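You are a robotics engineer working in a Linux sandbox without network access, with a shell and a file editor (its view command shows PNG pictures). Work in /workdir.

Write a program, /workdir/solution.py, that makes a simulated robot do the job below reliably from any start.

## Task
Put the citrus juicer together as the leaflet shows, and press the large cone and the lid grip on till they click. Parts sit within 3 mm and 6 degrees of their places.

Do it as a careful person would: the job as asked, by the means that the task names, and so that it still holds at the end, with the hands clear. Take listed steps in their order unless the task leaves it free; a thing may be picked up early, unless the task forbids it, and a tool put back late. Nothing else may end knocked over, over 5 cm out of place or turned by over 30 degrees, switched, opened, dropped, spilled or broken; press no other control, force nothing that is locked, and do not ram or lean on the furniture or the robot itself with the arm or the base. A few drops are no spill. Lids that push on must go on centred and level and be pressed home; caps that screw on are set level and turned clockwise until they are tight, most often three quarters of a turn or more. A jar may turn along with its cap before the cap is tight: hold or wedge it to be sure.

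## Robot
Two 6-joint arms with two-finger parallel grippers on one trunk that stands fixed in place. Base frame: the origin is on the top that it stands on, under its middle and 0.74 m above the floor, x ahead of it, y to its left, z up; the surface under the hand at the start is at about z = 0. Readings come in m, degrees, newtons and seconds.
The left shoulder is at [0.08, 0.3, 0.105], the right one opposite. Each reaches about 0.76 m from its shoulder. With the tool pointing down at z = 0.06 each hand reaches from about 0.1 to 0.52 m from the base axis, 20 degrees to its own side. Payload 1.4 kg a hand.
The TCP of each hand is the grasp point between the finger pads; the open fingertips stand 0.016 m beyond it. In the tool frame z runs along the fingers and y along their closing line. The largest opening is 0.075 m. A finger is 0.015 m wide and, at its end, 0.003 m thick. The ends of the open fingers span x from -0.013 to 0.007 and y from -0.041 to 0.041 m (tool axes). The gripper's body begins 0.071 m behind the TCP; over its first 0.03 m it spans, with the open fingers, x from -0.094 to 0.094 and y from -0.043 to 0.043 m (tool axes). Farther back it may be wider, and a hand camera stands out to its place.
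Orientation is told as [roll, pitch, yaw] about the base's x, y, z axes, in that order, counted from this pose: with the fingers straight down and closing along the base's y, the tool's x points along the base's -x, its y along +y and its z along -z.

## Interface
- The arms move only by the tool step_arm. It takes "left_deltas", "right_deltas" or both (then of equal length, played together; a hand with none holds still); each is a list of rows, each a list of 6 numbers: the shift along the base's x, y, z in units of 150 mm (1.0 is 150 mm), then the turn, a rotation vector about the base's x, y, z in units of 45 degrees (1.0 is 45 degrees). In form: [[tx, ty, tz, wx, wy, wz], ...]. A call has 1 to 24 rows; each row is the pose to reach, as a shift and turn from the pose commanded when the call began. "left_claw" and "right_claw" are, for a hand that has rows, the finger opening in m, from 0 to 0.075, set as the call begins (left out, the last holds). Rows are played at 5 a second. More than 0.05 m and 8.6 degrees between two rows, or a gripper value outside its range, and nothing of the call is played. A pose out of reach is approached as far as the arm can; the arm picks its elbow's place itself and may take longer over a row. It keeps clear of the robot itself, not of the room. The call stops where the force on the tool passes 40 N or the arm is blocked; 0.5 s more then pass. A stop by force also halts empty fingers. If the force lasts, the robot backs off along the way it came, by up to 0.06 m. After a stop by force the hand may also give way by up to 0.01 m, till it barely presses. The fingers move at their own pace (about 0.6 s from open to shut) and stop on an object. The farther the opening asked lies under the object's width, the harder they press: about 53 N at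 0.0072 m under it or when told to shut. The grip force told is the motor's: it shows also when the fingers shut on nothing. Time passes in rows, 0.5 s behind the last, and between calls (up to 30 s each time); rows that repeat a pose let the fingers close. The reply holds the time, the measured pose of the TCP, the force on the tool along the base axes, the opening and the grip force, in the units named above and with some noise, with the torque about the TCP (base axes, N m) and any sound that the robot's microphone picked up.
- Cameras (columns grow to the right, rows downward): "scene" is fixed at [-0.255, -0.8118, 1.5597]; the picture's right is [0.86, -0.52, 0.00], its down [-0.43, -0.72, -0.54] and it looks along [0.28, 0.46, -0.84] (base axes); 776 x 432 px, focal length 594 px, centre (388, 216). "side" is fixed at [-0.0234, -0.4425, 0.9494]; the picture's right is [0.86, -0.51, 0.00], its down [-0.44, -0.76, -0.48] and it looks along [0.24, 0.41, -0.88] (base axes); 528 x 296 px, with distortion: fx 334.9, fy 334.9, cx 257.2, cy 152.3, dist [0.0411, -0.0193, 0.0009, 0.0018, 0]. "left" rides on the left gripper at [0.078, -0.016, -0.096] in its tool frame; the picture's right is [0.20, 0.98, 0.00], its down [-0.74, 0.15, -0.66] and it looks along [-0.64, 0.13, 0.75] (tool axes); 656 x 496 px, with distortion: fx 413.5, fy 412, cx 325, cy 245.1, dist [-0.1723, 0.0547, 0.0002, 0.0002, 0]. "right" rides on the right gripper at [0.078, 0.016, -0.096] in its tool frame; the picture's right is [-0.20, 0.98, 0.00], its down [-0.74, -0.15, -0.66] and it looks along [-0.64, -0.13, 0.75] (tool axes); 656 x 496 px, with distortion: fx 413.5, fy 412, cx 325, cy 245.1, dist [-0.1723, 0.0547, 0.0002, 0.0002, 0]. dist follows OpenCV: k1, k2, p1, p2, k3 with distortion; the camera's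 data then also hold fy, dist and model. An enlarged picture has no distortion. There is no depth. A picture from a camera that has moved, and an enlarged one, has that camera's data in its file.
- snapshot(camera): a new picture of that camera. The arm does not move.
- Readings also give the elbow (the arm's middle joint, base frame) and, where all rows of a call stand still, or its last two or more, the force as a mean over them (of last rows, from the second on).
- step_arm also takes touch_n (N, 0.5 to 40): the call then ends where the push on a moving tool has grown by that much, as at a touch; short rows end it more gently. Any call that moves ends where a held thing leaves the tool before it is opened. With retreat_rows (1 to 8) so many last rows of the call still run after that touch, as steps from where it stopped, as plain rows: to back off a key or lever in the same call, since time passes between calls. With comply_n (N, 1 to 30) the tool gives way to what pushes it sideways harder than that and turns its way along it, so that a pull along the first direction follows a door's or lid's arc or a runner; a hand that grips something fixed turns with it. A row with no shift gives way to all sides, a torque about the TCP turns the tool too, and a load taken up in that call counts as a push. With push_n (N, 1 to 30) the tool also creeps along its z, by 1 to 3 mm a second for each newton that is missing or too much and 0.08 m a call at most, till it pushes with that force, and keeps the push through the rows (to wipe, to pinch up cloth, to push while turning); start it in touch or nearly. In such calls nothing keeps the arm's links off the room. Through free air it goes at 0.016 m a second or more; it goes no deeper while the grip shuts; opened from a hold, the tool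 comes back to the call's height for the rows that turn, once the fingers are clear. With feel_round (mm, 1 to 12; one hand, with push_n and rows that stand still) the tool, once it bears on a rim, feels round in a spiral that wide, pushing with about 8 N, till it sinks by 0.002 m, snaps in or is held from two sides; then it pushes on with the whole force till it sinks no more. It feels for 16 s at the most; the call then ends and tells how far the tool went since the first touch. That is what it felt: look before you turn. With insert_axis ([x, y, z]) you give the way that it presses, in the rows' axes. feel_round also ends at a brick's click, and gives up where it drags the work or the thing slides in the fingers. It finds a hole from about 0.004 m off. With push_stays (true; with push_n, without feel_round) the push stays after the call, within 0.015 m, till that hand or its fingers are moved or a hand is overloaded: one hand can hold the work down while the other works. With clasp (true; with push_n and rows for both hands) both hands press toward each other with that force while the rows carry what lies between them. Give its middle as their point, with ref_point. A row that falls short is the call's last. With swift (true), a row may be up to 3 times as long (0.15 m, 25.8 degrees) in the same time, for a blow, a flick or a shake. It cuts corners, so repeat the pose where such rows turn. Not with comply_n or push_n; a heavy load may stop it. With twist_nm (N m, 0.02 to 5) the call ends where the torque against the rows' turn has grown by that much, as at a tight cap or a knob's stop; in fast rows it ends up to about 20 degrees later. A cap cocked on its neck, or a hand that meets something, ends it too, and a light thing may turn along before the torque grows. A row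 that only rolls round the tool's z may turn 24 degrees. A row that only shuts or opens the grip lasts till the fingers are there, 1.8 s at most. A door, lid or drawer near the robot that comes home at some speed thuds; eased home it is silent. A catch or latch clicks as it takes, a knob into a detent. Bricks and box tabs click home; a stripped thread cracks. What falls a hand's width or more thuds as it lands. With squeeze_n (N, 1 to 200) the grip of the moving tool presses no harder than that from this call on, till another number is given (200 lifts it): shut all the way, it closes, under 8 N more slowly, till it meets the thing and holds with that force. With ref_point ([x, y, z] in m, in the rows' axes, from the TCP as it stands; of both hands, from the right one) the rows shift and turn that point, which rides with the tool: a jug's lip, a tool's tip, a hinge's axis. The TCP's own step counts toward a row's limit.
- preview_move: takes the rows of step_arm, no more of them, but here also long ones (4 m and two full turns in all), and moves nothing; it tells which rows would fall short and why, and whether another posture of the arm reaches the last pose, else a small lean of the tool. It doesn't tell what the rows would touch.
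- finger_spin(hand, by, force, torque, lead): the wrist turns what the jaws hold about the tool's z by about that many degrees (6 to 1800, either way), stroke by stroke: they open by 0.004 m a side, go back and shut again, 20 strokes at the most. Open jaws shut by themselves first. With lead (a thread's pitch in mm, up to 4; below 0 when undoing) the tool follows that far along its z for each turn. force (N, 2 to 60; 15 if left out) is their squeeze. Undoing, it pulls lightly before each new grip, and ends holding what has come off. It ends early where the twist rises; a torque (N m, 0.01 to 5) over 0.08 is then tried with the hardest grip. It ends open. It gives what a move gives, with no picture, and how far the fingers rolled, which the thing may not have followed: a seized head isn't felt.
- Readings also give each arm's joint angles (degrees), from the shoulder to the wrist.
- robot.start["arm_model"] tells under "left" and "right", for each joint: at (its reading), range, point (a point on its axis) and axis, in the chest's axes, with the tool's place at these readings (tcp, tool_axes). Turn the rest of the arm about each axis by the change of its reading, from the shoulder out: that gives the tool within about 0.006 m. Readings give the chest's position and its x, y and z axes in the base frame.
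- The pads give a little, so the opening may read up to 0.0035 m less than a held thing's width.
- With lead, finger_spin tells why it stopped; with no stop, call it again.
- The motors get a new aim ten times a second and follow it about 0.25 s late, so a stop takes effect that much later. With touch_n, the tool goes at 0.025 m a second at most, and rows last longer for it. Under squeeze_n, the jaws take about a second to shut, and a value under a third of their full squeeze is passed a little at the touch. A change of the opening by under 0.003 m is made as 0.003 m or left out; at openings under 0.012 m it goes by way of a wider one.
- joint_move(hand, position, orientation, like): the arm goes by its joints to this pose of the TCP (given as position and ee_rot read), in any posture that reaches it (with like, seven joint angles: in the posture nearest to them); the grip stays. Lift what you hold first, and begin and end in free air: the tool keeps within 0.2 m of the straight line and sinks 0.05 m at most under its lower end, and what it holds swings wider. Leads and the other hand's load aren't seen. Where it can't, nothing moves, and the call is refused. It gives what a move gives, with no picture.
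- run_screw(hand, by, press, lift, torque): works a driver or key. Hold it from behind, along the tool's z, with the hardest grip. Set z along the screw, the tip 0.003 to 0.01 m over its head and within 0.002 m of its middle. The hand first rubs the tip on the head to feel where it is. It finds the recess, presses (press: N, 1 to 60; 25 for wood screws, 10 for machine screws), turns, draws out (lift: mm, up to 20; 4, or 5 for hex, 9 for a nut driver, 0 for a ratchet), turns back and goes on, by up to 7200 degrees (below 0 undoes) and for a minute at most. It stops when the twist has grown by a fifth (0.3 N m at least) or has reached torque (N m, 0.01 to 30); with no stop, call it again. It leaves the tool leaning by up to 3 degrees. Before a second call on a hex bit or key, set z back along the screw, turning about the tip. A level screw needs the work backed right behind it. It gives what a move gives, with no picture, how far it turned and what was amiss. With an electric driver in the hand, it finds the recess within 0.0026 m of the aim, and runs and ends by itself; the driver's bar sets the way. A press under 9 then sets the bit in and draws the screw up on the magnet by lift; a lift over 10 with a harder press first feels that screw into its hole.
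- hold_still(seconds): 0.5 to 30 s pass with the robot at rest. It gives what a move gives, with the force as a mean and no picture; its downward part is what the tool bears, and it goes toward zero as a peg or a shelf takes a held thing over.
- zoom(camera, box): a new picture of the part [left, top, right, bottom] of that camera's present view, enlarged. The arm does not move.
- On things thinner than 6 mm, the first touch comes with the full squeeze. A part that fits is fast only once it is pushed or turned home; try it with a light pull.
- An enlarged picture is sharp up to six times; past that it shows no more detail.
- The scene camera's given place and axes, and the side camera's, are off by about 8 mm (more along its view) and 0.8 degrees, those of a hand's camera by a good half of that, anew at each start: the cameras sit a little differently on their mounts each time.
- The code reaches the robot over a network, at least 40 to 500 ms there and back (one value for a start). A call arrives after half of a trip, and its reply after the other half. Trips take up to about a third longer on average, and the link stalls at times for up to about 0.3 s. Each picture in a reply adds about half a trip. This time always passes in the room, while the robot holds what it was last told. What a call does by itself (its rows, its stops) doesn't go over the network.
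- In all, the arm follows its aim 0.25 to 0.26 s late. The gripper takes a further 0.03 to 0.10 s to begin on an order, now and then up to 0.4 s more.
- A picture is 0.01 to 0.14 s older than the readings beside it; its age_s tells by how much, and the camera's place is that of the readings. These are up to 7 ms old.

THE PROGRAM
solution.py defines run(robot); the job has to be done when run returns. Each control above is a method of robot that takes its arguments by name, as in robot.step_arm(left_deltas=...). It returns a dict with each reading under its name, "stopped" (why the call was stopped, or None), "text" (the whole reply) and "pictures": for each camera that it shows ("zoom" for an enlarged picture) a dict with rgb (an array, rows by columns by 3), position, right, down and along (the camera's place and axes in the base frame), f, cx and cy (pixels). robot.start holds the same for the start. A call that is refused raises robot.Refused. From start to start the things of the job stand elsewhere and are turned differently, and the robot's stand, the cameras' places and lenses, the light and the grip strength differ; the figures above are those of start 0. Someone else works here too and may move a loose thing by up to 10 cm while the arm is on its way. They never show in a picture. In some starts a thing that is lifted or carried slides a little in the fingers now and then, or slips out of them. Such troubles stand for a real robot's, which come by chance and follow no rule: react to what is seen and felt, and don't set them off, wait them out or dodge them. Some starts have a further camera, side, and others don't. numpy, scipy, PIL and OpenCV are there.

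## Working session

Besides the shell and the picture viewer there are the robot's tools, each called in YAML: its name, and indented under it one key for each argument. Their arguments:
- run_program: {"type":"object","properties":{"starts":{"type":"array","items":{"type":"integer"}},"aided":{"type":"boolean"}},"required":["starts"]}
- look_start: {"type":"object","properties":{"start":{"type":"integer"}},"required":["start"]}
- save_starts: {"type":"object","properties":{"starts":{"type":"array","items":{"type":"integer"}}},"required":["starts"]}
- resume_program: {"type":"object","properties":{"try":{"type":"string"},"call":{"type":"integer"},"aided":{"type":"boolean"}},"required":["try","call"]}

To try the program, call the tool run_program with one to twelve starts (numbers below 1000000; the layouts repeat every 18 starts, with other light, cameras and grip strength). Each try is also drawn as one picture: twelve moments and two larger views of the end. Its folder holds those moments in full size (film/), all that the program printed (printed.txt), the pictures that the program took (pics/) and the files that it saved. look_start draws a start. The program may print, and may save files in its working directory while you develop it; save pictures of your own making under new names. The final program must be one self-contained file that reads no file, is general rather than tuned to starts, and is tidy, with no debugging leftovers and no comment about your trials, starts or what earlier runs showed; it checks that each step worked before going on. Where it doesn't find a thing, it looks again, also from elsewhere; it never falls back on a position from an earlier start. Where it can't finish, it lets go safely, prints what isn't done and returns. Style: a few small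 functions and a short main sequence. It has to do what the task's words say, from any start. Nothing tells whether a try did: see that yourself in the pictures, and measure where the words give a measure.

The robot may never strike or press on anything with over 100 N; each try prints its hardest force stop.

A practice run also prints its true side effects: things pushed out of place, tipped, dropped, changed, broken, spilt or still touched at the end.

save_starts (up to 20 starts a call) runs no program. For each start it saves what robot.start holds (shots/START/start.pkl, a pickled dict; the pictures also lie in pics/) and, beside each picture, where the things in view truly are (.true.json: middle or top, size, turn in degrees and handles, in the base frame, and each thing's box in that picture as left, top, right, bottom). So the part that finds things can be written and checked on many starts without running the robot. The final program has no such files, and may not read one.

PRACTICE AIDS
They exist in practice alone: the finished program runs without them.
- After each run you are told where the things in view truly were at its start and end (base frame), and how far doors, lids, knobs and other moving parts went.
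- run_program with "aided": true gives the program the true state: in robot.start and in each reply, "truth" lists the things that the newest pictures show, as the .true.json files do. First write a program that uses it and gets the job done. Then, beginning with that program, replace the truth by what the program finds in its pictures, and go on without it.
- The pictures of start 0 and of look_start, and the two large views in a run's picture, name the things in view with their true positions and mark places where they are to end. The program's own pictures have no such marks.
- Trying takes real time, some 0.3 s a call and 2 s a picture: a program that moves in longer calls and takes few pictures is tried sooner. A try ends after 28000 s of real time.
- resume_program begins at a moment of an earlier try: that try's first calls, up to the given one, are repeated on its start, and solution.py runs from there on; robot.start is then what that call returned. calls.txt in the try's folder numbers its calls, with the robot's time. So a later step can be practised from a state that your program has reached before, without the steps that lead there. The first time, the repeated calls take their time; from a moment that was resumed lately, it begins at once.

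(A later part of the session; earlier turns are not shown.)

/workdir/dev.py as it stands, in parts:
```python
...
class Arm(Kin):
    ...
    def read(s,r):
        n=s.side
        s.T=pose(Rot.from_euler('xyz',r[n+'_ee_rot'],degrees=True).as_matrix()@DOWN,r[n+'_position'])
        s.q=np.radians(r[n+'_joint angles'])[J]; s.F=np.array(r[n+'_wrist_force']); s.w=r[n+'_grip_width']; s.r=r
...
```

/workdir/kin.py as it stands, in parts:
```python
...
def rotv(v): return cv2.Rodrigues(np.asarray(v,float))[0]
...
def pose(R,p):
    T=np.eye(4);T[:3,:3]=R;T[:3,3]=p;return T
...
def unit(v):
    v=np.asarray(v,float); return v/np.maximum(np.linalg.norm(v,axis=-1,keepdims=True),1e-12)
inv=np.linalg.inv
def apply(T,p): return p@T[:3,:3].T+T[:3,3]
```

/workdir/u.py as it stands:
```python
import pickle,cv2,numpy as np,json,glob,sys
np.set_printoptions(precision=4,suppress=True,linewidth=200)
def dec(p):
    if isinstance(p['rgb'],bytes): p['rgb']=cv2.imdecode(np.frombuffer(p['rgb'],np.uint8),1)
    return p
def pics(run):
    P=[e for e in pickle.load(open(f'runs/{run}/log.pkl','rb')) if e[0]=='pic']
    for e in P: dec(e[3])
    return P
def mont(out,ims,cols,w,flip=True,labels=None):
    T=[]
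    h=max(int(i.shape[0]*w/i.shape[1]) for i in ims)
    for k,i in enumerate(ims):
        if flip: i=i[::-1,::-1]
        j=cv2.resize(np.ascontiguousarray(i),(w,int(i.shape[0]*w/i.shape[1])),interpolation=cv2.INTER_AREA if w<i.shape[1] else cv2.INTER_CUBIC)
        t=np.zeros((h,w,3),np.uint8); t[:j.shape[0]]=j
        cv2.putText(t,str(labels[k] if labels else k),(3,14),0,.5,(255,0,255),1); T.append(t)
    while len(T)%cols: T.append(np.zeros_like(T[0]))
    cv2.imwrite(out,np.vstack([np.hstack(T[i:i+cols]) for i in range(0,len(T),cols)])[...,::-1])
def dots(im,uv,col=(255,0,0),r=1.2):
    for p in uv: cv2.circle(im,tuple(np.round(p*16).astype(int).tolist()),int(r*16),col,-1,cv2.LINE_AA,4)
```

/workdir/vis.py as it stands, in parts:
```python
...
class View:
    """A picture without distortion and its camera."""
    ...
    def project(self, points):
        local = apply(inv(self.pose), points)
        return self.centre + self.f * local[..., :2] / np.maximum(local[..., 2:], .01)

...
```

```bash
cd /workdir; cat e5.py e4.py t4.py t5.py t1.py; ls shots/0 shots/0/pics; python -c "
import json;d=json.load(open('shots/0/pics/000_scene.true.json'));print(json.dumps(d)[:2500])"
```

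```text
def main(robot):
    L,R=Arm(robot,'left'),Arm(robot,'right')
    for a,b,sg in ((L,R,1),(R,L,-1)):
        b.swing(b.at_([.3,-.4*sg,.25],35))
        a.swing(a.at_([.3,.45*sg,.3],65))
        for w in (.075,.05,.025,0,.075):
            a.step([np.zeros(6)]*5,claw=w); a.zoom([0,0,656,496],'w'); a.zoom([150,120,500,380],'wz')
    L.swing(pose(tool(0,20),[.3,.1,.2])); R.swing(pose(tool(90,45),[.3,-.03,.2])); R.step([np.zeros(6)]*3)
    p=R.zoom([0,0,656,496],'o'); zat(R,p,[.29,.1,.235],.08,'oz')
    L.swing(pose(tool(-90,10),[.3,.12,.2])); L.step([np.zeros(6)]*3); zat(R,p,[.3,.12,.235],.09,'oz')
def main(robot):
    T={t['name']:t for t in robot.start['truth']}
    L,R=Arm(robot,'left'),Arm(robot,'right'); rng=np.random.default_rng(1)
    for a in (L,R): a.swing(a.at_([.25,a.sh[1]*1.4,.24],25))
    for a,names in ((L,['drive shaft','green collar','pulp disc','large cone','juice jug']+['juicer motor base']*6),(R,['juicer lid','lid grip','white strainer','small cone']+['juicer motor base']*6)):
        for n in names:
            X=np.array(T[n]['centre']); k=0
            for i in range(200):
                tilt=rng.uniform(-10,45); daz=rng.uniform(-70,70)
                G=lookpose(a,X,tilt,rng.uniform(.2,.32),daz,rng.uniform(.3,.42))
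                q,e=a.ik(G)
                if e>1e-3 or np.linalg.norm((G[:3,3]-a.sh)[:2])<.13 or np.degrees(q[2])>140 or G[0,3]<.12 or G[0,3]>.46 or np.linalg.norm(G[:3,3]-X)>.3: continue
                a.swing(G); a.step([np.zeros(6)]*2)
                p=a.zoom([0,0,656,496],n)
                for t in LOG[-1][-1]: T[t['name']]=t
                X=np.array(T[n]['centre'])
                if 'base' not in n: zat(a,p,X,max(T[n]['size'][0],T[n]['size'][2]*1.3)*.55+.04,n+' z')
                k+=1
                if k==2: break
        a.swing(a.at_([.25,a.sh[1]*1.4,.24],25))
    a=L; a.swing(a.at_([.36,.05,.2],30)); a.step([np.zeros(6)]*10); q0=a.q.copy(); c=np.zeros(6)
    LOG.append(('mark',))
    for d in [1,2,2.3,2.6,2.6,2.7,2.8,2.3,1.8,1.3,.8,.3,0,0,-3,-3,-3,-1.5,-1.3,-1.1,-.9,-.7]:
        n=np.radians(d)*np.ones(6); r=a.step([a.delta(a.fk(q0+n),a.fk(q0+c))]); c=n
        print(d,np.degrees(a.q-q0).round(2),r['t'])
from t2 import *
from scipy.optimize import least_squares
SH={n:Shape(O[n],clear=n=='jug') for n in O}; RN={v:k for k,v in NAME.items()}
def campose(e,skip=()):
    v=View(e[3]); darkmask(v); c0=v.pose.copy(); obs=[]
    for t in e[-1]:
        n=RN.get(t['name'])
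        if n not in SH or t['tilt'] or n in skip: continue
        S=SH[n]; g=truepose(t); uv=v.project(middle(S,g)); d=np.linalg.norm(middle(S,g)-c0[:3,3])
        if (uv<0).any() or (uv>v.size).any() or d>.6: continue
        at,C,sc=search(v,S,g,.13*d,[.006]*3+[.05,.05,.001]); ne=len(model_edges(v,S,at)[0])
        if sc>(.5 if n in('jug','lid') else .68) and ne>30: obs.append((n,g,at,C))
    if len(obs)<2: return None
    def res(x):
        E=pose(rotv(x[3:]),c0[:3,3]+x[:3]-rotv(x[3:])@c0[:3,3]); r=[x[:3]/.02,x[3:]/.1]
        for n,g,at,C in obs:
            a=E@at; ray=unit(middle(SH[n],g)-c0[:3,3]); d=np.r_[middle(SH[n],a)-middle(SH[n],g),np.cross(g[:3,2],a[:3,2])]
            CC=C+np.diag([3e-4**2]*3+[.003**2]*3); CC[:3,:3]+=np.outer(ray,ray)*(.003 if n=='base' else .0012)**2
            r.append(np.linalg.solve(np.linalg.cholesky(CC),d))
        return np.concatenate(r)
    s=least_squares(res,np.zeros(6),loss='cauchy',f_scale=1.5); s=least_squares(res,least_squares(res,np.zeros(6),loss='soft_l1').x,loss='cauchy',f_scale=1.5); x=s.x
    E=pose(rotv(x[3:]),c0[:3,3]+x[:3]-rotv(x[3:])@c0[:3,3])
    dep={n:(middle(SH[n],E@at)-middle(SH[n],g))@unit(middle(SH[n],g)-c0[:3,3])/np.linalg.norm(middle(SH[n],g)-c0[:3,3]) for n,g,at,C in obs}
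    return dict(side=e[1],T=e[4],q=e[5],cam=c0,E=E,cov=inv(s.jac.T@s.jac),n=len(obs),cost=s.cost,dep=dep)
if __name__=='__main__':
    out={}
    for run in sys.argv[1:]:
        out[run]=[r for r in (campose(e) for e in pics(run) if abs(e[3]['f']-359)<3) if r]
    pickle.dump(out,open('cal.pkl','wb'))
    for r in out[sys.argv[1]]:
        Dt=inv(r['T'])@r['E']@r['T']
        print(r['side'][0],np.degrees(r['q']).round(0),r['n'],'%4.1f'%r['cost'],'tool',(Dt[:3,3]*1e3).round(1),np.degrees(logr(Dt[:3,:3])).round(1),'world',((r['E']@r['T']-r['T'])[:3,3]*1e3).round(1),np.degrees(logr(r['E'][:3,:3])).round(1))
    for n in SH: d=[r['dep'][n] for R in out.values() for r in R if n in r['dep'] and r['n']>2]; print(n,len(d),(np.percentile(d,[25,50,75])*100).round(2))
from t1 import *
from scipy.optimize import least_squares
cal=pickle.load(open('cal.pkl','rb')); st=pickle.load(open('shots/0/start.pkl','rb'))
def grav(k,q):
    T,Jm,P=k.fk(q,True); A=Jm[3:].T
    coms=[((P[1]+P[2])/2,1.5,1),((P[2]+P[3])/2,1.,2),((P[3]+P[4])/2,.45,3),((P[4]+P[5])/2,.35,4),(T[:3,3]-.11*T[:3,2],.7,5)]
    return np.array([sum(np.cross(c-P[j],[0,0,-9.81*m])@A[j] for c,m,l in coms if l>=j) for j in range(6)])
for mode in ('offs','offs+grav','offs+grav+gain','offs+grav+base'):
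  print(mode)
  for run in cal:
    if '005' in run: continue
    for side in ('left','right'):
        k=Kin(st,side); D=[r for r in cal[run] if r['side']==side]
        for r in D: r['g']=grav(k,r['q'])
        def errs(x):
            o=[]
            for r in D:
                dq=x[:6]+x[12:18]*r['g']+x[18:24]*(r['q']-k.at)
                B=pose(rotv(x[27:30]),x[24:27]+k.pt[0]-rotv(x[27:30])@k.pt[0])
                cam=B@k.fk(r['q']+dq)@inv(k.fk(r['q']))@r['cam']@pose(rotv(x[9:12]),x[6:9]); tr=r['E']@r['cam']
                o.append(np.r_[cam[:3,3]-tr[:3,3],logr(cam[:3,:3]@tr[:3,:3].T)])
            return np.array(o)
        pr=np.r_[[.04]*6,[.004]*3,[.008]*3,[.005 if 'grav' in mode else 1e-7]*6,[.02 if 'gain' in mode else 1e-7]*6,[.004 if 'base' in mode else 1e-7]*3,[.01 if 'base' in mode else 1e-7]*3]
        W=[inv(np.linalg.cholesky(r['cov']+np.diag([3e-4**2]*3+[.001**2]*3))) for r in D]
        s=least_squares(lambda y:np.r_[np.concatenate([w@e for w,e in zip(W,errs(y*pr))]),y],np.zeros(30),loss='soft_l1'); x=s.x*pr; e=errs(x)
        print(' ',run[-7:],side[0],len(D),'cost %.0f'%s.cost,'rms',(np.sqrt((e[:,:3]**2).mean(0))*1e3).round(1),np.degrees(np.sqrt((e[:,3:]**2).mean(0))).round(2),'off',np.degrees(x[:6]).round(1),'he',(x[6:9]*1e3).round(1),np.degrees(x[9:12]).round(1),np.degrees(x[13:17]).round(2) if mode=='offs+grav' else (x[18:24]*100).round(1) if 'gain' in mode else '')
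from u import *
for f in ('kin','vis','shapes0'): exec(open(f+'.py').read())
import time
def truepose(t):
    R=rotv([0,0,np.radians(t['yaw'])]); c=np.array(t['centre'],float); c[2]=t['foot_top_z'][0]
    if 'jug' in t['name']: c-=R@[.019,0,0]
    return pose(R,c)
if __name__=='__main__':
    P=pics('005_start28'); ims=[];lab=[]
    for i,n in [(1,'lid'),(12,'lid'),(28,'lid'),(2,'strainer'),(13,'strainer'),(26,'strainer'),(8,'base'),(10,'base'),(21,'jug'),(3,'grip'),(5,'small'),(18,'large')]:
        e=P[i]; v=View(e[3]); t=[t for t in e[-1] if t['name']==NAME[n]][0]; S=Shape(O[n],clear=n in('jug',))
        g=truepose(t); t0=time.time()
        at,C,sc=fit(v,S,g,[.01]*3+[.04,.04,.001])
        print(i,n,(middle(S,at)-middle(S,g))*1e3,np.degrees(at[:2,2]),'%.2f'%sc,np.sqrt(np.diag(C))[:3]*1e3,'%.2fs'%(time.time()-t0))
        im=v.rgb.copy(); dots(im,model_edges(v,S,at)[0]); ims.append(im); lab.append(i)
    mont('v/a.png',ims,4,480,labels=lab)
shots/0:
pics
start.pkl

shots/0/pics:
000_left.json
000_left.png
000_left.true.json
000_right.json
000_right.png
000_right.true.json
000_scene.json
000_scene.png
000_scene.true.json
000_side.json
000_side.png
000_side.true.json
{"time_s": 0.0, "things": [{"name": "juicer motor base", "centre": [0.399, -0.002, 0.038], "size": [0.15, 0.15, 0.075], "yaw": -80.0, "tilt": 0, "foot_top_z": [0.0, 0.075], "box": [408, 175, 455, 222]}, {"name": "drive shaft", "centre": [0.255, 0.159, 0.062], "size": [0.012, 0.014, 0.108], "yaw": -85.0, "tilt": 0, "foot_top_z": [0.008, 0.116], "box": [363, 163, 368, 182]}, {"name": "juice jug", "centre": [0.249, 0.348, 0.051], "size": [0.191, 0.153, 0.085], "yaw": -111.0, "tilt": 0, "foot_top_z": [0.008, 0.093], "box": [313, 107, 357, 163]}, {"name": "green collar", "centre": [0.325, 0.186, 0.015], "size":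 [0.045, 0.045, 0.013], "yaw": 65.0, "tilt": 0, "foot_top_z": [0.008, 0.021], "box": [374, 162, 388, 175]}, {"name": "white strainer", "centre": [0.297, -0.355, 0.028], "size": [0.159, 0.159, 0.04], "yaw": -90.0, "tilt": 0, "foot_top_z": [0.008, 0.048], "box": [443, 274, 500, 329]}, {"name": "pulp disc", "centre": [0.468, 0.221, 0.017], "size": [0.108, 0.108, 0.017], "yaw": 10.0, "tilt": 0, "foot_top_z": [0.008, 0.025], "box": [396, 132, 428, 158]}, {"name": "small cone", "centre": [0.202, -0.181, 0.03], "size": [0.055, 0.055, 0.046], "yaw": 148.0, "tilt": 16, "foot_top_z": [-0.003, 0.062], "box": [402, 263, 415, 279]}, {"name": "juicer lid", "centre": [0.445, -0.21, 0.045], "size": [0.167, 0.167, 0.074], "yaw": -90.0, "tilt": 0, "foot_top_z": [0.008, 0.082], "box": [463, 237, 504, 268]}, {"name": "large cone", "centre": [0.418, 0.401, 0.037], "size": [0.059, 0.059, 0.058], "yaw": -66.0, "tilt": 0, "foot_top_z": [0.008, 0.066], "box": [364, 103, 380, 122]}, {"name": "lid grip", "centre": [0.445, -0.342, 0.019], "size": [0.033, 0.033, 0.022], "yaw": -15.0, "tilt": 0, "foot_top_z": [0.008, 0.03], "box": [504, 269, 515, 281]}, {"name": "blue drying board", "centre": [0.365, 0.288, 0.017], "size": [0.33, 0.33, 0.033], "yaw": -85.0, "tilt": 0, "foot_top_z": [0.0, 0.033], "box": [312, 101, 443, 201]}, {"name": "blue drying board", "centre": [0.375, -0.28, 0.004], "size": [0.33, 0.33, 0.008], "yaw": -90.0, "tilt": 0, "foot_top_z": [0.0, 0.008], "box": [401, 232, 554, 345]}, {"name": "red napkin", "centre": [0.308, -0.572, 0.021], "corners": [[0.221, -0.618, 0.003], [0.377, -0.642, 0.004], [0.371, -0.49, 0.001], [0.191, -0.524, 0.009]], "top_z": 0.061, "own_corners": [[0.313, -0.552, 0.001], [0.404, -0.596, 0.002], [0.371, -0.49, 0.001], [0.207, -0.534, 0.001]], "lies_open": 0.33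, "box": [474, 332, 557, 400]}, {"name": "juicer leaflet", "centre": [0.669, -0.011, 
```

View /workdir/start0/pics/000_side.png

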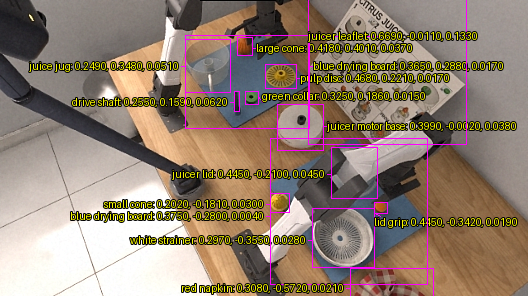

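View /workdir/start0/pics/000_scene.png

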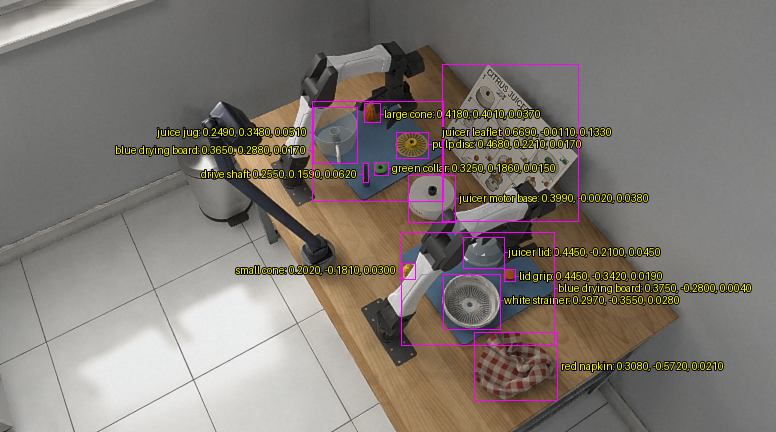

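```bash
cd /workdir; cat > t6.py <<'E'
from u import *
P=pics('007_start15')
for i,e in enumerate(P): print(i,e[1],e[2],e[6],e[3]['rgb'].shape,round(e[3]['f']),round(e[3]['cx']),round(e[3]['cy']))
def gam(i): return (255*(i/255.)**.55).astype(np.uint8)
mont('v/a.png',[gam(P[i][3]['rgb']) for i in (0,4,1,5,21,22)],2,800,labels=[0,4,1,5,21,22])
E
python t6.py
```

```text
0 left w 0.075 (502, 656, 3) 359 325 248
1 left wz 0.075 (502, 656, 3) 737 328 241
2 left w 0.0499 (502, 656, 3) 359 325 248
3 left wz 0.0499 (502, 656, 3) 737 328 241
4 left w 0.0251 (502, 656, 3) 359 325 248
5 left wz 0.0251 (502, 656, 3) 737 328 241
6 left w 0.0 (502, 656, 3) 359 325 248
7 left wz 0.0 (502, 656, 3) 737 328 241
8 left w 0.0747 (502, 656, 3) 359 325 248
9 left wz 0.0747 (502, 656, 3) 737 328 241
10 right w 0.075 (502, 656, 3) 359 325 248
11 right wz 0.075 (502, 656, 3) 737 328 241
12 right w 0.0499 (502, 656, 3) 359 325 248
13 right wz 0.0499 (502, 656, 3) 737 328 241
14 right w 0.0251 (502, 656, 3) 359 325 248
15 right wz 0.0251 (502, 656, 3) 737 328 241
16 right w 0.0 (502, 656, 3) 359 325 248
17 right wz 0.0 (502, 656, 3) 737 328 241
18 right w 0.075 (502, 656, 3) 359 325 248
19 right wz 0.075 (502, 656, 3) 737 328 241
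20 right o 0.075 (502, 656, 3) 359 325 248
21 right oz 0.075 (502, 656, 3) 987 165 94
22 right oz 0.075 (502, 656, 3) 950 207 103
```

View /workdir/v/a.png

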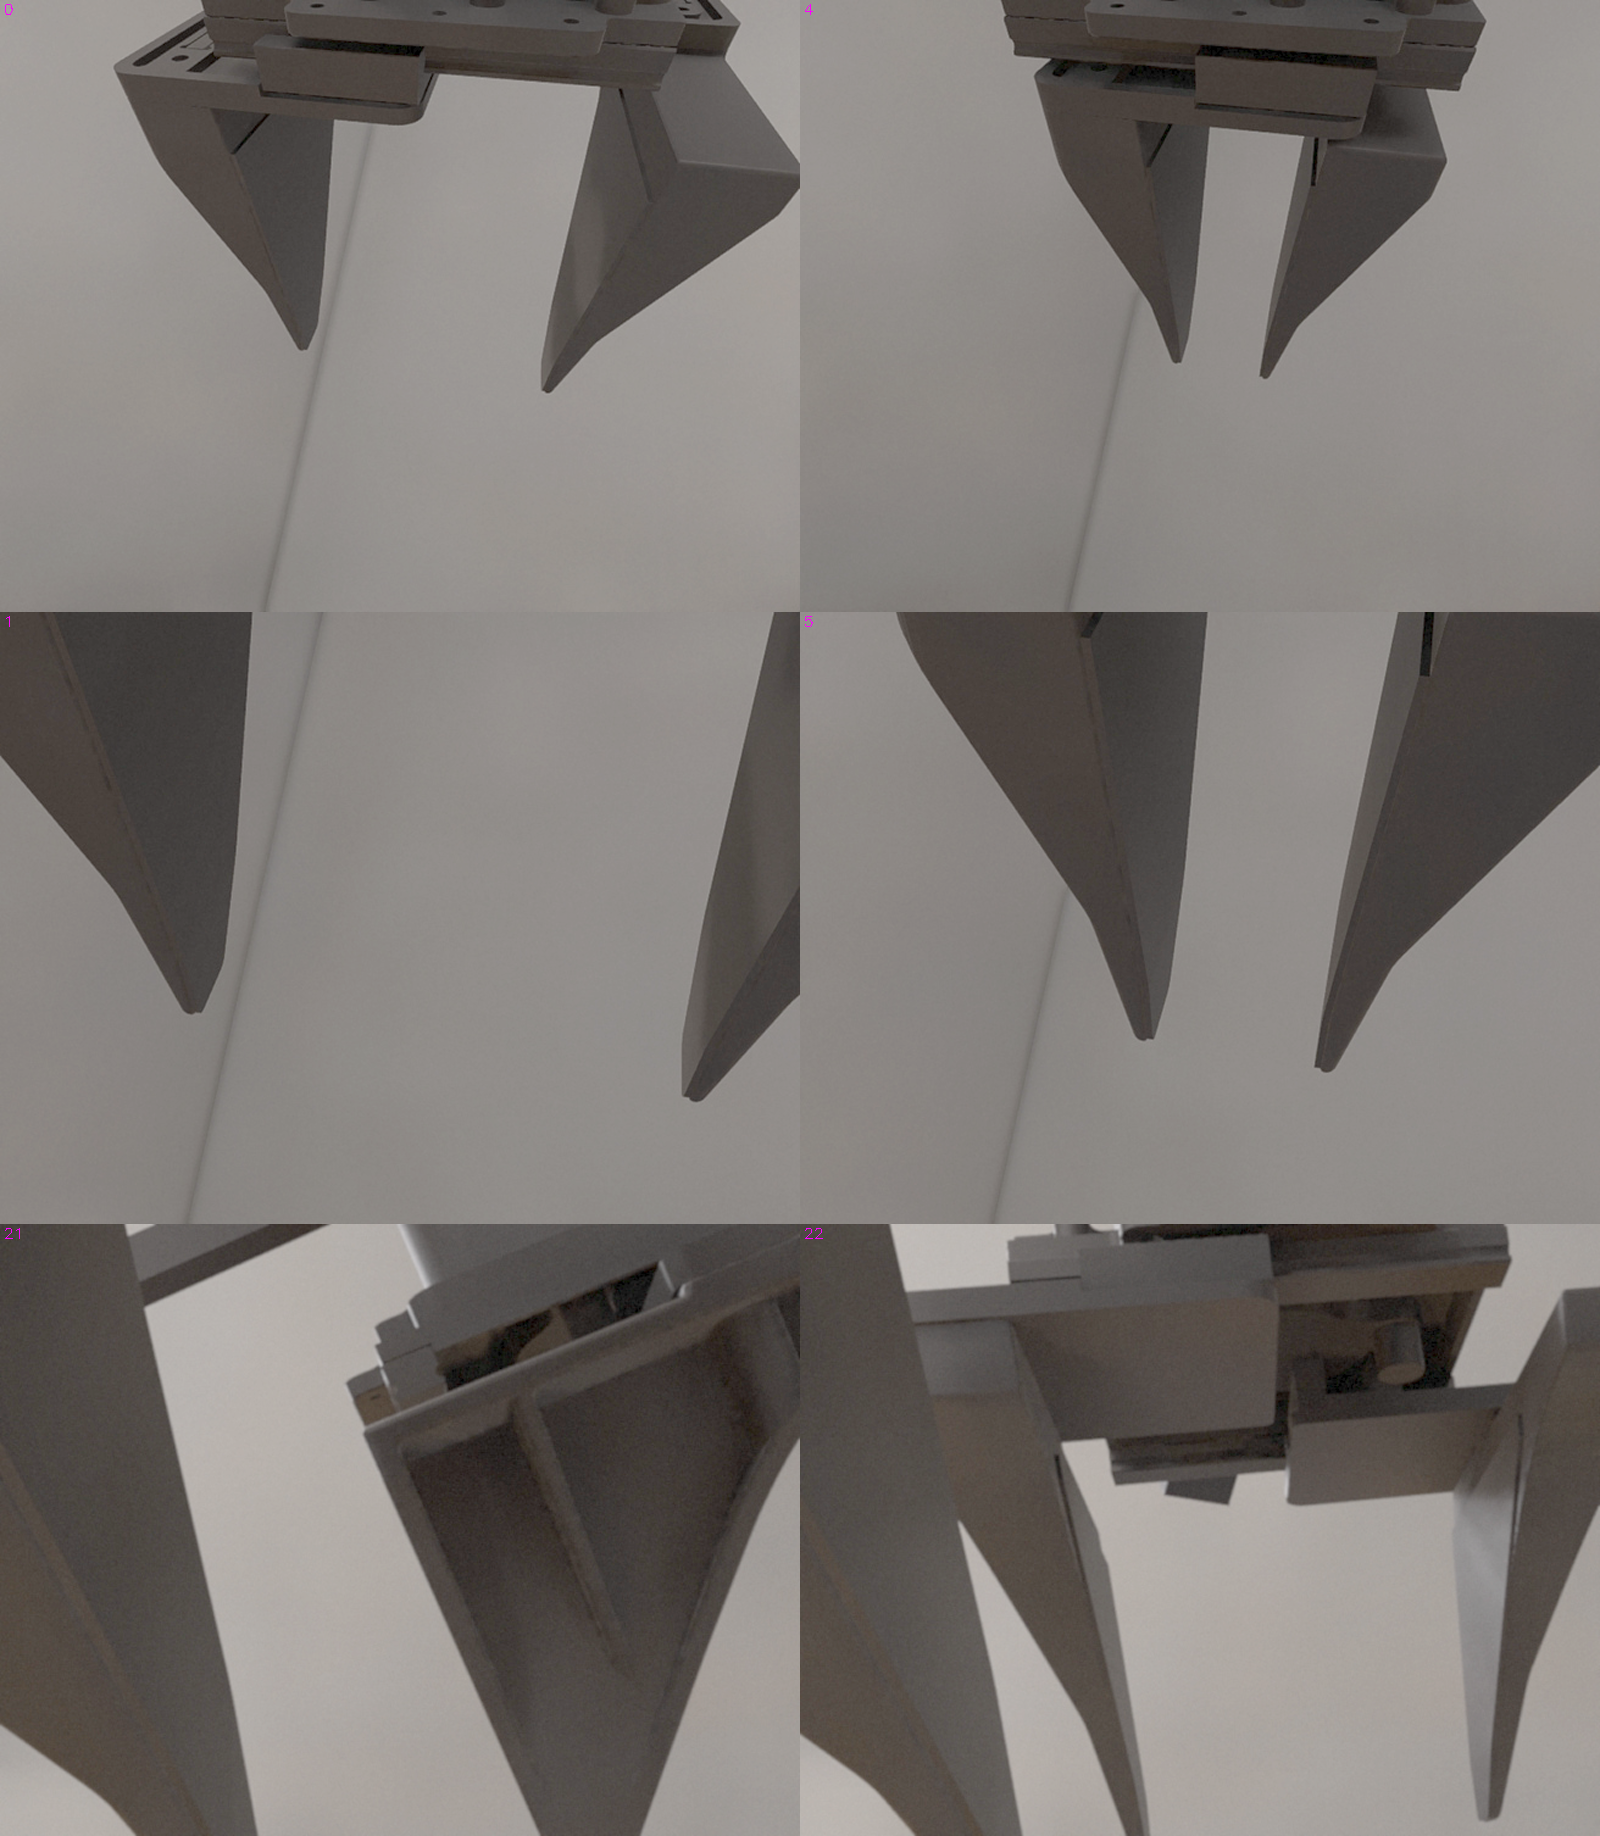

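```bash
cd /workdir; cat > t6.py <<'E'
from t1 import *
from scipy.optimize import least_squares
P=pics('007_start15')
# finger: outer-near polyline and inner-far polyline (x, y beyond the inner face, z) mm
OUT=np.array([[2,2,15.5],[8,4,-3],[24,20,-45]],float); INN=np.array([[-2,0,15.5],[-5,0,10],[-11,0,-5],[-26,0,-45]],float)
def contour(e):
    g=cv2.GaussianBlur(e[3]['rgb'].astype(np.float32).mean(2),(0,0),.7)
    bg=np.median(g[:150]); fg=np.percentile(g,8)
    k=4; G=cv2.resize(g,None,fx=k,fy=k,interpolation=cv2.INTER_CUBIC); m=(G<fg+.58*(bg-fg)).astype(np.uint8)
    cs=cv2.findContours(m,cv2.RETR_EXTERNAL,cv2.CHAIN_APPROX_NONE)[0]
    return [c for c in cs if cv2.contourArea(c)>30000],k
ims=[]
for i in (1,3,5,11,13,15,0,2,4,10,12,14):
    e=P[i]; cs,k=contour(e); im=e[3]['rgb'].copy(); v=View(e[3])
    for c in cs:
        a=(cv2.approxPolyDP(c,5,True)[:,0]+.5)/k-.5; a=a[(a[:,0]>3)&(a[:,0]<652)&(a[:,1]<498)]
        dots(im,a,r=2); print(i,a.round(1).tolist() if i in (1,5) else len(a))
    for s in (1,-1):
        for L in (OUT,INN): dots(im,v.project(apply(e[4],L/1000*[1,s,1]+[0,s*e[6]/2,0])),(0,255,0),2)
    ims.append(im)
mont('v/a.png',[ims[i] for i in (0,2,3,5,6,9)],3,600)
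E
python t6.py; python t5.py 2>&1 | sed -n 1,14p
```

```text
1 [[490.1, 172.9], [474.1, 207.9], [470.6, 223.1], [461.1, 311.1], [562.6, 273.6], [505.6, 174.6], [499.1, 171.1]]
1 [[87.1, 99.9], [78.1, 102.1], [10.1, 177.9], [76.9, 256.6], [95.9, 148.6], [95.9, 105.4]]
3 8
3 8
5 [[365.9, 151.1], [352.9, 194.4], [341.4, 278.4], [564.9, 470.9], [548.9, 442.4], [418.1, 249.9], [380.9, 154.1], [375.1, 149.9]]
5 [[232.9, 127.9], [225.4, 123.9], [221.1, 124.1], [216.9, 127.4], [166.1, 214.6], [212.9, 264.4]]
11 7
11 7
13 7
13 7
15 7
15 6
0 24
2 31
4 31
10 30
10 5
12 37
12 5
14 51
14 8
offs
  start12 l 17 cost 155 rms [1.5 2.8 2.3] [0.32 0.42 0.24] off [-0.9  0.7  0.   1.8 -0.3  2.6] he [ 5.7  0.8 -8.2] [ 0.3 -0.1 -0.4] 
  start12 r 17 cost 118 rms [1.4 2.4 1.5] [0.18 0.35 0.25] off [-1.   0.9 -0.5  1.8 -0.4  1.7] he [2.1 0.8 0.9] [-0.7  0.3  0.2] 
  start15 l 20 cost 86 rms [2.1 1.2 1.9] [0.33 0.27 0.19] off [ 0.7 -0.1  0.6 -0.7  2.  -1.1] he [ 2.2  2.9 -6.3] [-0.1  0.4  0.3] 
  start15 r 15 cost 242 rms [3.8 6.5 2.6] [0.5  0.23 0.52] off [ 0.9 -1.  -2.5 -1.3 -1.2 -2.1] he [  2.3 -16.3  -0. ] [ 0.  -0.1 -0.2] 
  _start7 l 20 cost 90 rms [2.3 1.3 2. ] [0.34 0.35 0.36] off [ 0.2 -0.1  0.2 -0.1 -0.1 -0.9] he [-1.2  4.2 12. ] [0.1 0.3 0.4] 
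  _start7 r 16 cost 55 rms [1.1 1.  1.1] [0.15 0.24 0.19] off [-0.3  0.4 -0.2  1.   0.   0.6] he [ 2.3 -1.   1.2] [0.5 0.4 0.2] 
offs+grav
  start12 l 17 cost 149 rms [1.7 2.7 2.6] [0.29 0.41 0.23] off [-0.9  0.3 -0.8  1.7 -0.2  2.5] he [ 5.9  0.8 -8.4] [ 0.3 -0.2 -0.4] [0.07 0.16 0.36 0.8 ]
  start12 r 17 cost 114 rms [1.4 2.2 1.5] [0.22 0.32 0.26] off [-1.1  0.8 -3.3  2.3 -0.5  1.6] he [ 2.2 -0.6  2.3] [-0.7  0.2  0.2] [ 0.03  0.46 -0.06 -0.41]
  start15 l 20 cost 79 rms [2.  1.2 2. ] [0.35 0.25 0.19] off [ 0.7 -0.4 -0.7 -0.5  2.  -1.2] he [ 2.2  1.3 -5.2] [0.  0.5 0.3] [ 0.03  0.2   0.32 -0.26]
  start15 r 15 cost 207 rms [2.7 6.5 2.8] [0.59 0.29 0.44] off [ 0.6 -2.7 -0.3 -4.  -1.5 -2.2] he [ 4.2 -3.4 -5.3] [-0.2 -0.1 -0.3] [ 0.15  0.34 -1.31 -5.54]
  _start7 l 20 cost 76 rms [2.2 1.3 2.2] [0.34 0.33 0.35] off [ 0.2 -0.4 -1.1 -0.  -0.1 -0.9] he [-1.2  3.  12.7] [0.1 0.3 0.4] [ 0.06  0.21  0.51 -0.22]
  _start7 r 16 cost 47 rms [1.  0.8 1.2] [0.15 0.11 0.18] off [-0.3 -0.  -1.2  1.  -0.   0.6] he [ 2.1 -2.2  2.4] [0.5 0.4 0.2] [ 0.05  0.12  0.76 -0.23]
```

View /workdir/v/a.png

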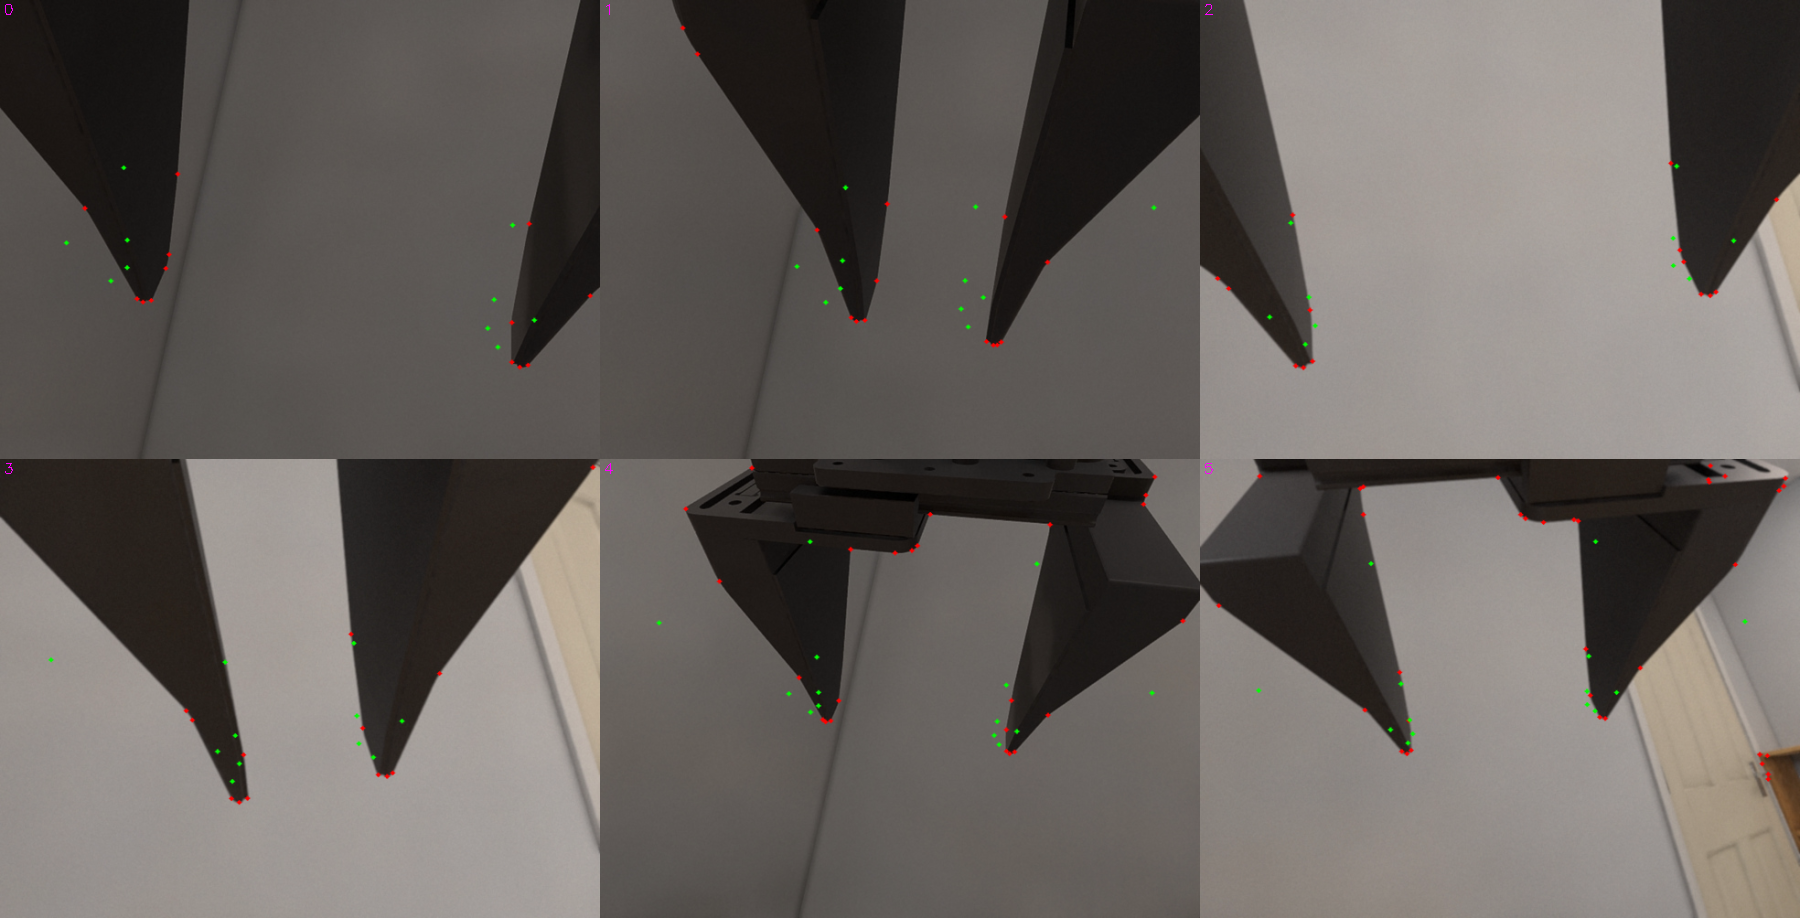

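```bash
cd /workdir; cat > t6.py <<'E'
from t1 import *
from scipy.optimize import least_squares
P=pics('007_start15')
def contour(e):
    g=cv2.GaussianBlur(e[3]['rgb'].astype(np.float32).mean(2),(0,0),.7)
    bg=np.median(g[:150]); fg=np.percentile(g,8)
    k=4; G=cv2.resize(g,None,fx=k,fy=k,interpolation=cv2.INTER_CUBIC); m=(G<fg+.55*(bg-fg)).astype(np.uint8)
    cs=cv2.findContours(m,cv2.RETR_EXTERNAL,cv2.CHAIN_APPROX_NONE)[0]
    a=(np.vstack([c[::10,0] for c in cs if cv2.contourArea(c)>30000])+.5)/k-.5
    return a[(a[:,0]>3)&(a[:,0]<652)&(a[:,1]<498)]
idx=(1,3,5,11,13,15,0,2,4,10,12,14)
C={i:contour(P[i]) for i in idx}; V={i:View(P[i][3]) for i in idx}
L0=np.array([[[28,20,-38],[10,4,-3],[3,2,16],[0,0,16],[-7,0,13],[-14,0,-4],[-26,0,-45]]]*2,float)
def proj_(i,X,he):
    e=P[i]; v=V[i]; cam=inv(e[4])@v.pose@pose(rotv(he[3:]),he[:3]); l=apply(inv(cam),X); return v.centre+v.f*l[:,:2]/l[:,2:]
def lines(i,L,he): return [proj_(i,L[k]/1000*[1,s,1]+[0,s*P[i][6]/2,0],he) for k,s in enumerate((1,-1))]
def dist(pts,pl):
    a=np.vstack([p[:-1] for p in pl]); b=np.vstack([p[1:] for p in pl]); t=np.clip(((pts[:,None]-a)*(b-a)).sum(2)/((b-a)**2).sum(1),0,1)
    d=pts[:,None]-a-t[...,None]*(b-a); D=np.linalg.norm(d,axis=2); j=D.argmin(1); r=np.arange(len(pts))
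    end=((j%6==0)&(t[r,j]==0))|((j%6==5)&(t[r,j]==1))
    return D[r,j]*np.sign(d[r,j,0]*(b-a)[j,1]-d[r,j,1]*(b-a)[j,0]),end
SL=np.array([[5,8,1],[5,3,8],[4,1,.3],[4,.01,.3],[4,.01,3],[5,.01,6],[8,.01,.1]])
def unpack(x): return L0+x[:42].reshape(2,7,3)*SL,{'left':x[42:48]*np.r_[.004,.004,.008,[.007]*3],'right':x[48:]*np.r_[.004,.004,.008,[.007]*3]}
x=np.zeros(54); x[42:45]=[.9,.6,-.6]; x[48:51]=[.6,.8,0]
for gate,fs in ((25,8),(15,4),(8,2),(4,1),(3,.5),(3,.5)):
    L,H=unpack(x); sel={}
    for i in idx:
        d,end=dist(C[i],lines(i,L,H[P[i][1]])); sel[i]=C[i][(abs(d)<gate)&~end]
    def res(x):
        L,H=unpack(x); r=np.concatenate([dist(sel[i],lines(i,L,H[P[i][1]]))[0] for i in idx])/fs
        return np.r_[r/np.sqrt(1+r*r)**.5*.5,x]
    x=least_squares(res,x,max_nfev=25).x; r=res(x)[:-54]*fs*2; print(gate,len(r),r.std())
L,H=unpack(x); print(L.round(1)); print({k:np.r_[h[:3]*1e3,np.degrees(h[3:])].round(2) for k,h in H.items()}); pickle.dump(L,open('finger.pkl','wb'))
ims=[]
for i in (1,5,15,0,4,10):
    im=P[i][3]['rgb'].copy()
    for p in lines(i,L,H[P[i][1]]): cv2.polylines(im,[np.round(p*16).astype(np.int32)],False,(0,255,0),1,cv2.LINE_AA,4); dots(im,p,r=2)
    ims.append(im)
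mont('v/a.png',ims,3,520)
E
python t6.py
```

```text
25 2898 1.5699089105281228
15 3615 1.5085080511234188
8 3716 1.2182087120135323
4 3568 0.8053711618229356
3 3732 0.5275761675023877
3 3982 0.5023436369498399
[[[  6.9  19.1 -38. ]
  [  7.2   7.9 -11. ]
  [  7.3   3.1  16.2]
  [  7.    0.   15.2]
  [ -4.   -0.   13.8]
  [-17.5   0.    0.9]
  [-47.9   0.  -45. ]]

 [[ 13.4  14.7 -38.1]
  [ 10.5   6.6 -12.9]
  [  9.4   1.9  15.9]
  [  7.6  -0.   16.8]
  [ -2.2   0.   16.3]
  [-15.6   0.   -1.5]
  [-36.3   0.  -45. ]]]
{'left': array([ 8.33, -0.55, -6.85, -0.18, -0.57,  1.07]), 'right': array([ 1.45, -2.11,  4.99,  0.04, -0.41,  1.4 ])}
```

View /workdir/v/a.png

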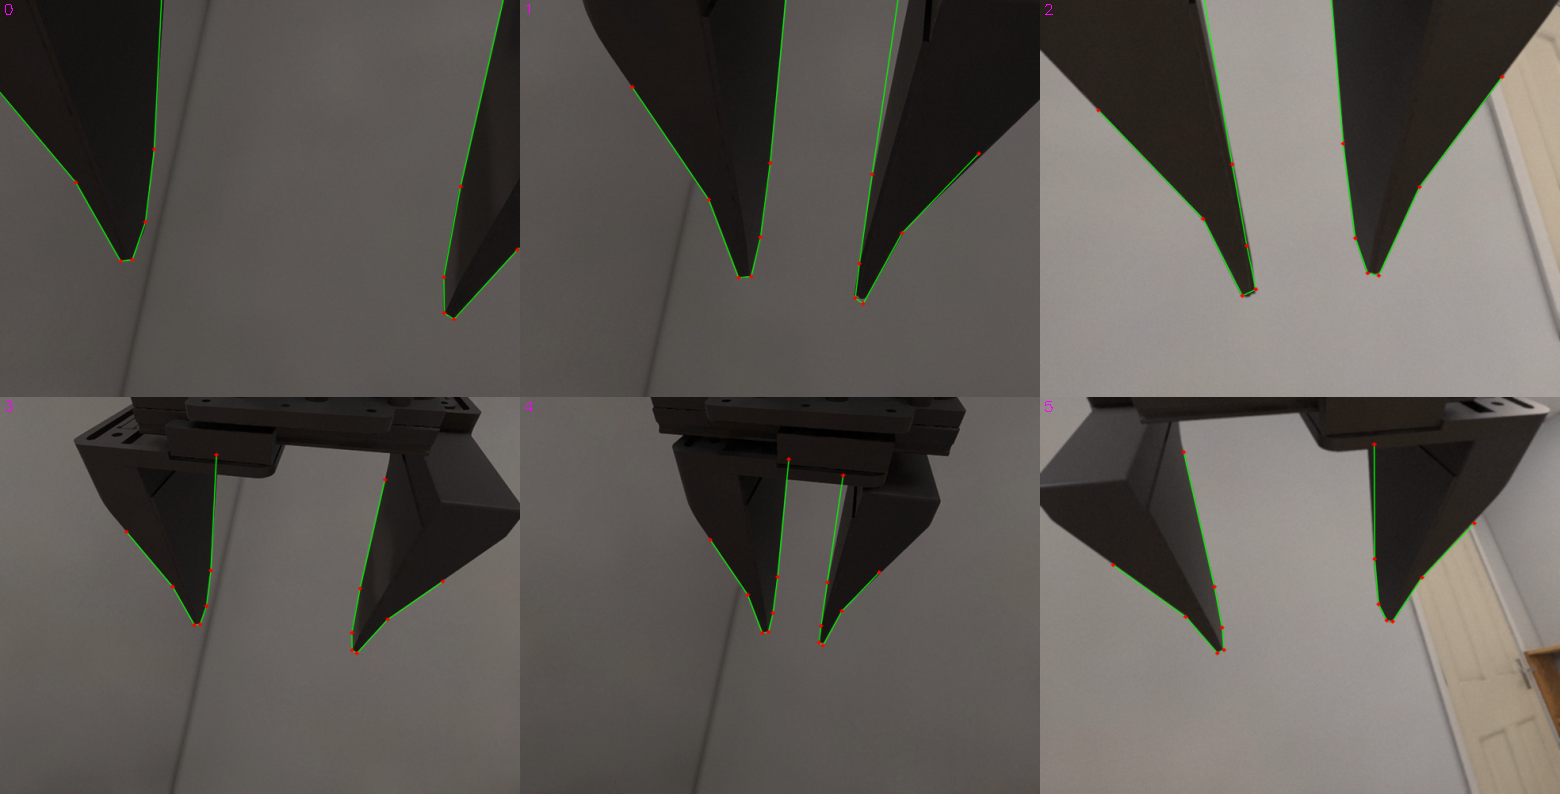

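```bash
cd /workdir; cat > t7.py <<'E'
exec(open('t6.py').read().split('SL=')[0])
L=pickle.load(open('finger.pkl','rb')); H={'left':np.r_[.00833,-.00055,-.00685,np.radians([-.18,-.57,1.07])],'right':np.r_[.00145,-.00211,.00499,np.radians([.04,-.41,1.4])]}
def linefit(pts,a,b,lo,hi):
    for gate in (7,3,1.2):
        t=(pts-a)@(b-a)/((b-a)@(b-a)); n=unit((b-a)[::-1]*[1,-1]); m=(t>lo)&(t<hi)&(abs((pts-a)@n)<gate)
        if m.sum()<3: return None
        c=pts[m].mean(0); d=np.linalg.svd(pts[m]-c)[2][0]; a,b=c+d*((a-c)@d),c+d*((b-c)@d)
    return np.cross(np.r_[a,1],np.r_[b,1])
for side,I in (('left',(1,3,5)),('right',(11,13,15))):
  for k,s in enumerate((1,-1)):
    rays={n:[] for n in ('okink','tip','ikink')}
    for i in I:
        e=P[i]; pl=lines(i,L,H[side])[k]; v=V[i]; cam=inv(e[4])@v.pose
        ls=[linefit(C[i],pl[j],pl[j+1],.15,.85) for j in (0,1,3,4)]
        def ray(uv): return cam[:3,3]-[0,s*e[6]/2,0],unit(cam[:3,:3]@np.r_[(uv-v.centre)/v.f,1])
        for n,(a,b) in (('okink',(0,1)),('ikink',(2,3))):
            if ls[a] is not None and ls[b] is not None and not(n=='ikink' and i in(5,15)): x=np.cross(ls[a],ls[b]); rays[n].append(ray(x[:2]/x[2]))
        c=(pl[2]+pl[3])/2; near=C[i][np.linalg.norm(C[i]-c,axis=1)<14]; d=unit(c-(pl[1]+pl[5])/2); t=near@d; rays['tip'].append(ray(near[t>t.max()-2.5].mean(0)))
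    for n,R in rays.items():
        if len(R)<2: continue
        A=[np.eye(3)-np.outer(d,d) for o,d in R]; X=np.linalg.solve(sum(A),sum(a@o for a,(o,d) in zip(A,R)))
        print(side,s,n,(X*1e3).round(1),'res',[(a@(X-o)*1e3).round(2).tolist() for a,(o,d) in zip(A,R)])
E
python t7.py
```

```text
left 1 okink [ 2.3  1.6 -6.7] res [[-0.2, 0.05, -0.2], [0.07, -0.09, 0.1], [0.14, 0.04, 0.1]]
left 1 tip [ 1.8 -4.7 20.6] res [[-0.19, 0.04, -0.14], [0.06, -0.08, 0.06], [0.13, 0.04, 0.08]]
left 1 ikink [-10.1  -5.2  22.2] res [[-0.13, 0.0, -0.1], [0.13, -0.0, 0.1]]
left -1 okink [  1.6 -13.5  -6.6] res [[-0.07, -0.0, -0.06], [0.07, 0.0, 0.06]]
left -1 tip [ 1.3 -7.4 21.3] res [[-0.19, 0.04, -0.11], [0.08, -0.08, 0.04], [0.11, 0.04, 0.07]]
left -1 ikink [-9.4 -6.  21.5] res [[-0.2, -0.01, -0.15], [0.2, 0.01, 0.15]]
right 1 okink [  9.3   7.5 -15.6] res [[-0.12, 0.0, -0.1], [0.12, -0.0, 0.1]]
right 1 tip [ 9.8  1.1 10.9] res [[0.02, -0.06, 0.03], [-0.02, 0.12, -0.02], [0.0, -0.06, -0.0]]
right 1 ikink [-0.4 -0.2 10.4] res [[0.17, 0.0, 0.12], [-0.17, -0.0, -0.12]]
right -1 okink [  9.4  -8.3 -15.2] res [[-0.17, -0.01, -0.15], [0.17, 0.01, 0.15]]
right -1 tip [ 8.5 -2.1 12.6] res [[0.14, -0.03, 0.07], [-0.06, 0.07, -0.01], [-0.09, -0.03, -0.07]]
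right -1 ikink [-3.1 -1.6 13.4] res [[0.06, 0.0, 0.05], [-0.06, -0.0, -0.05]]
```

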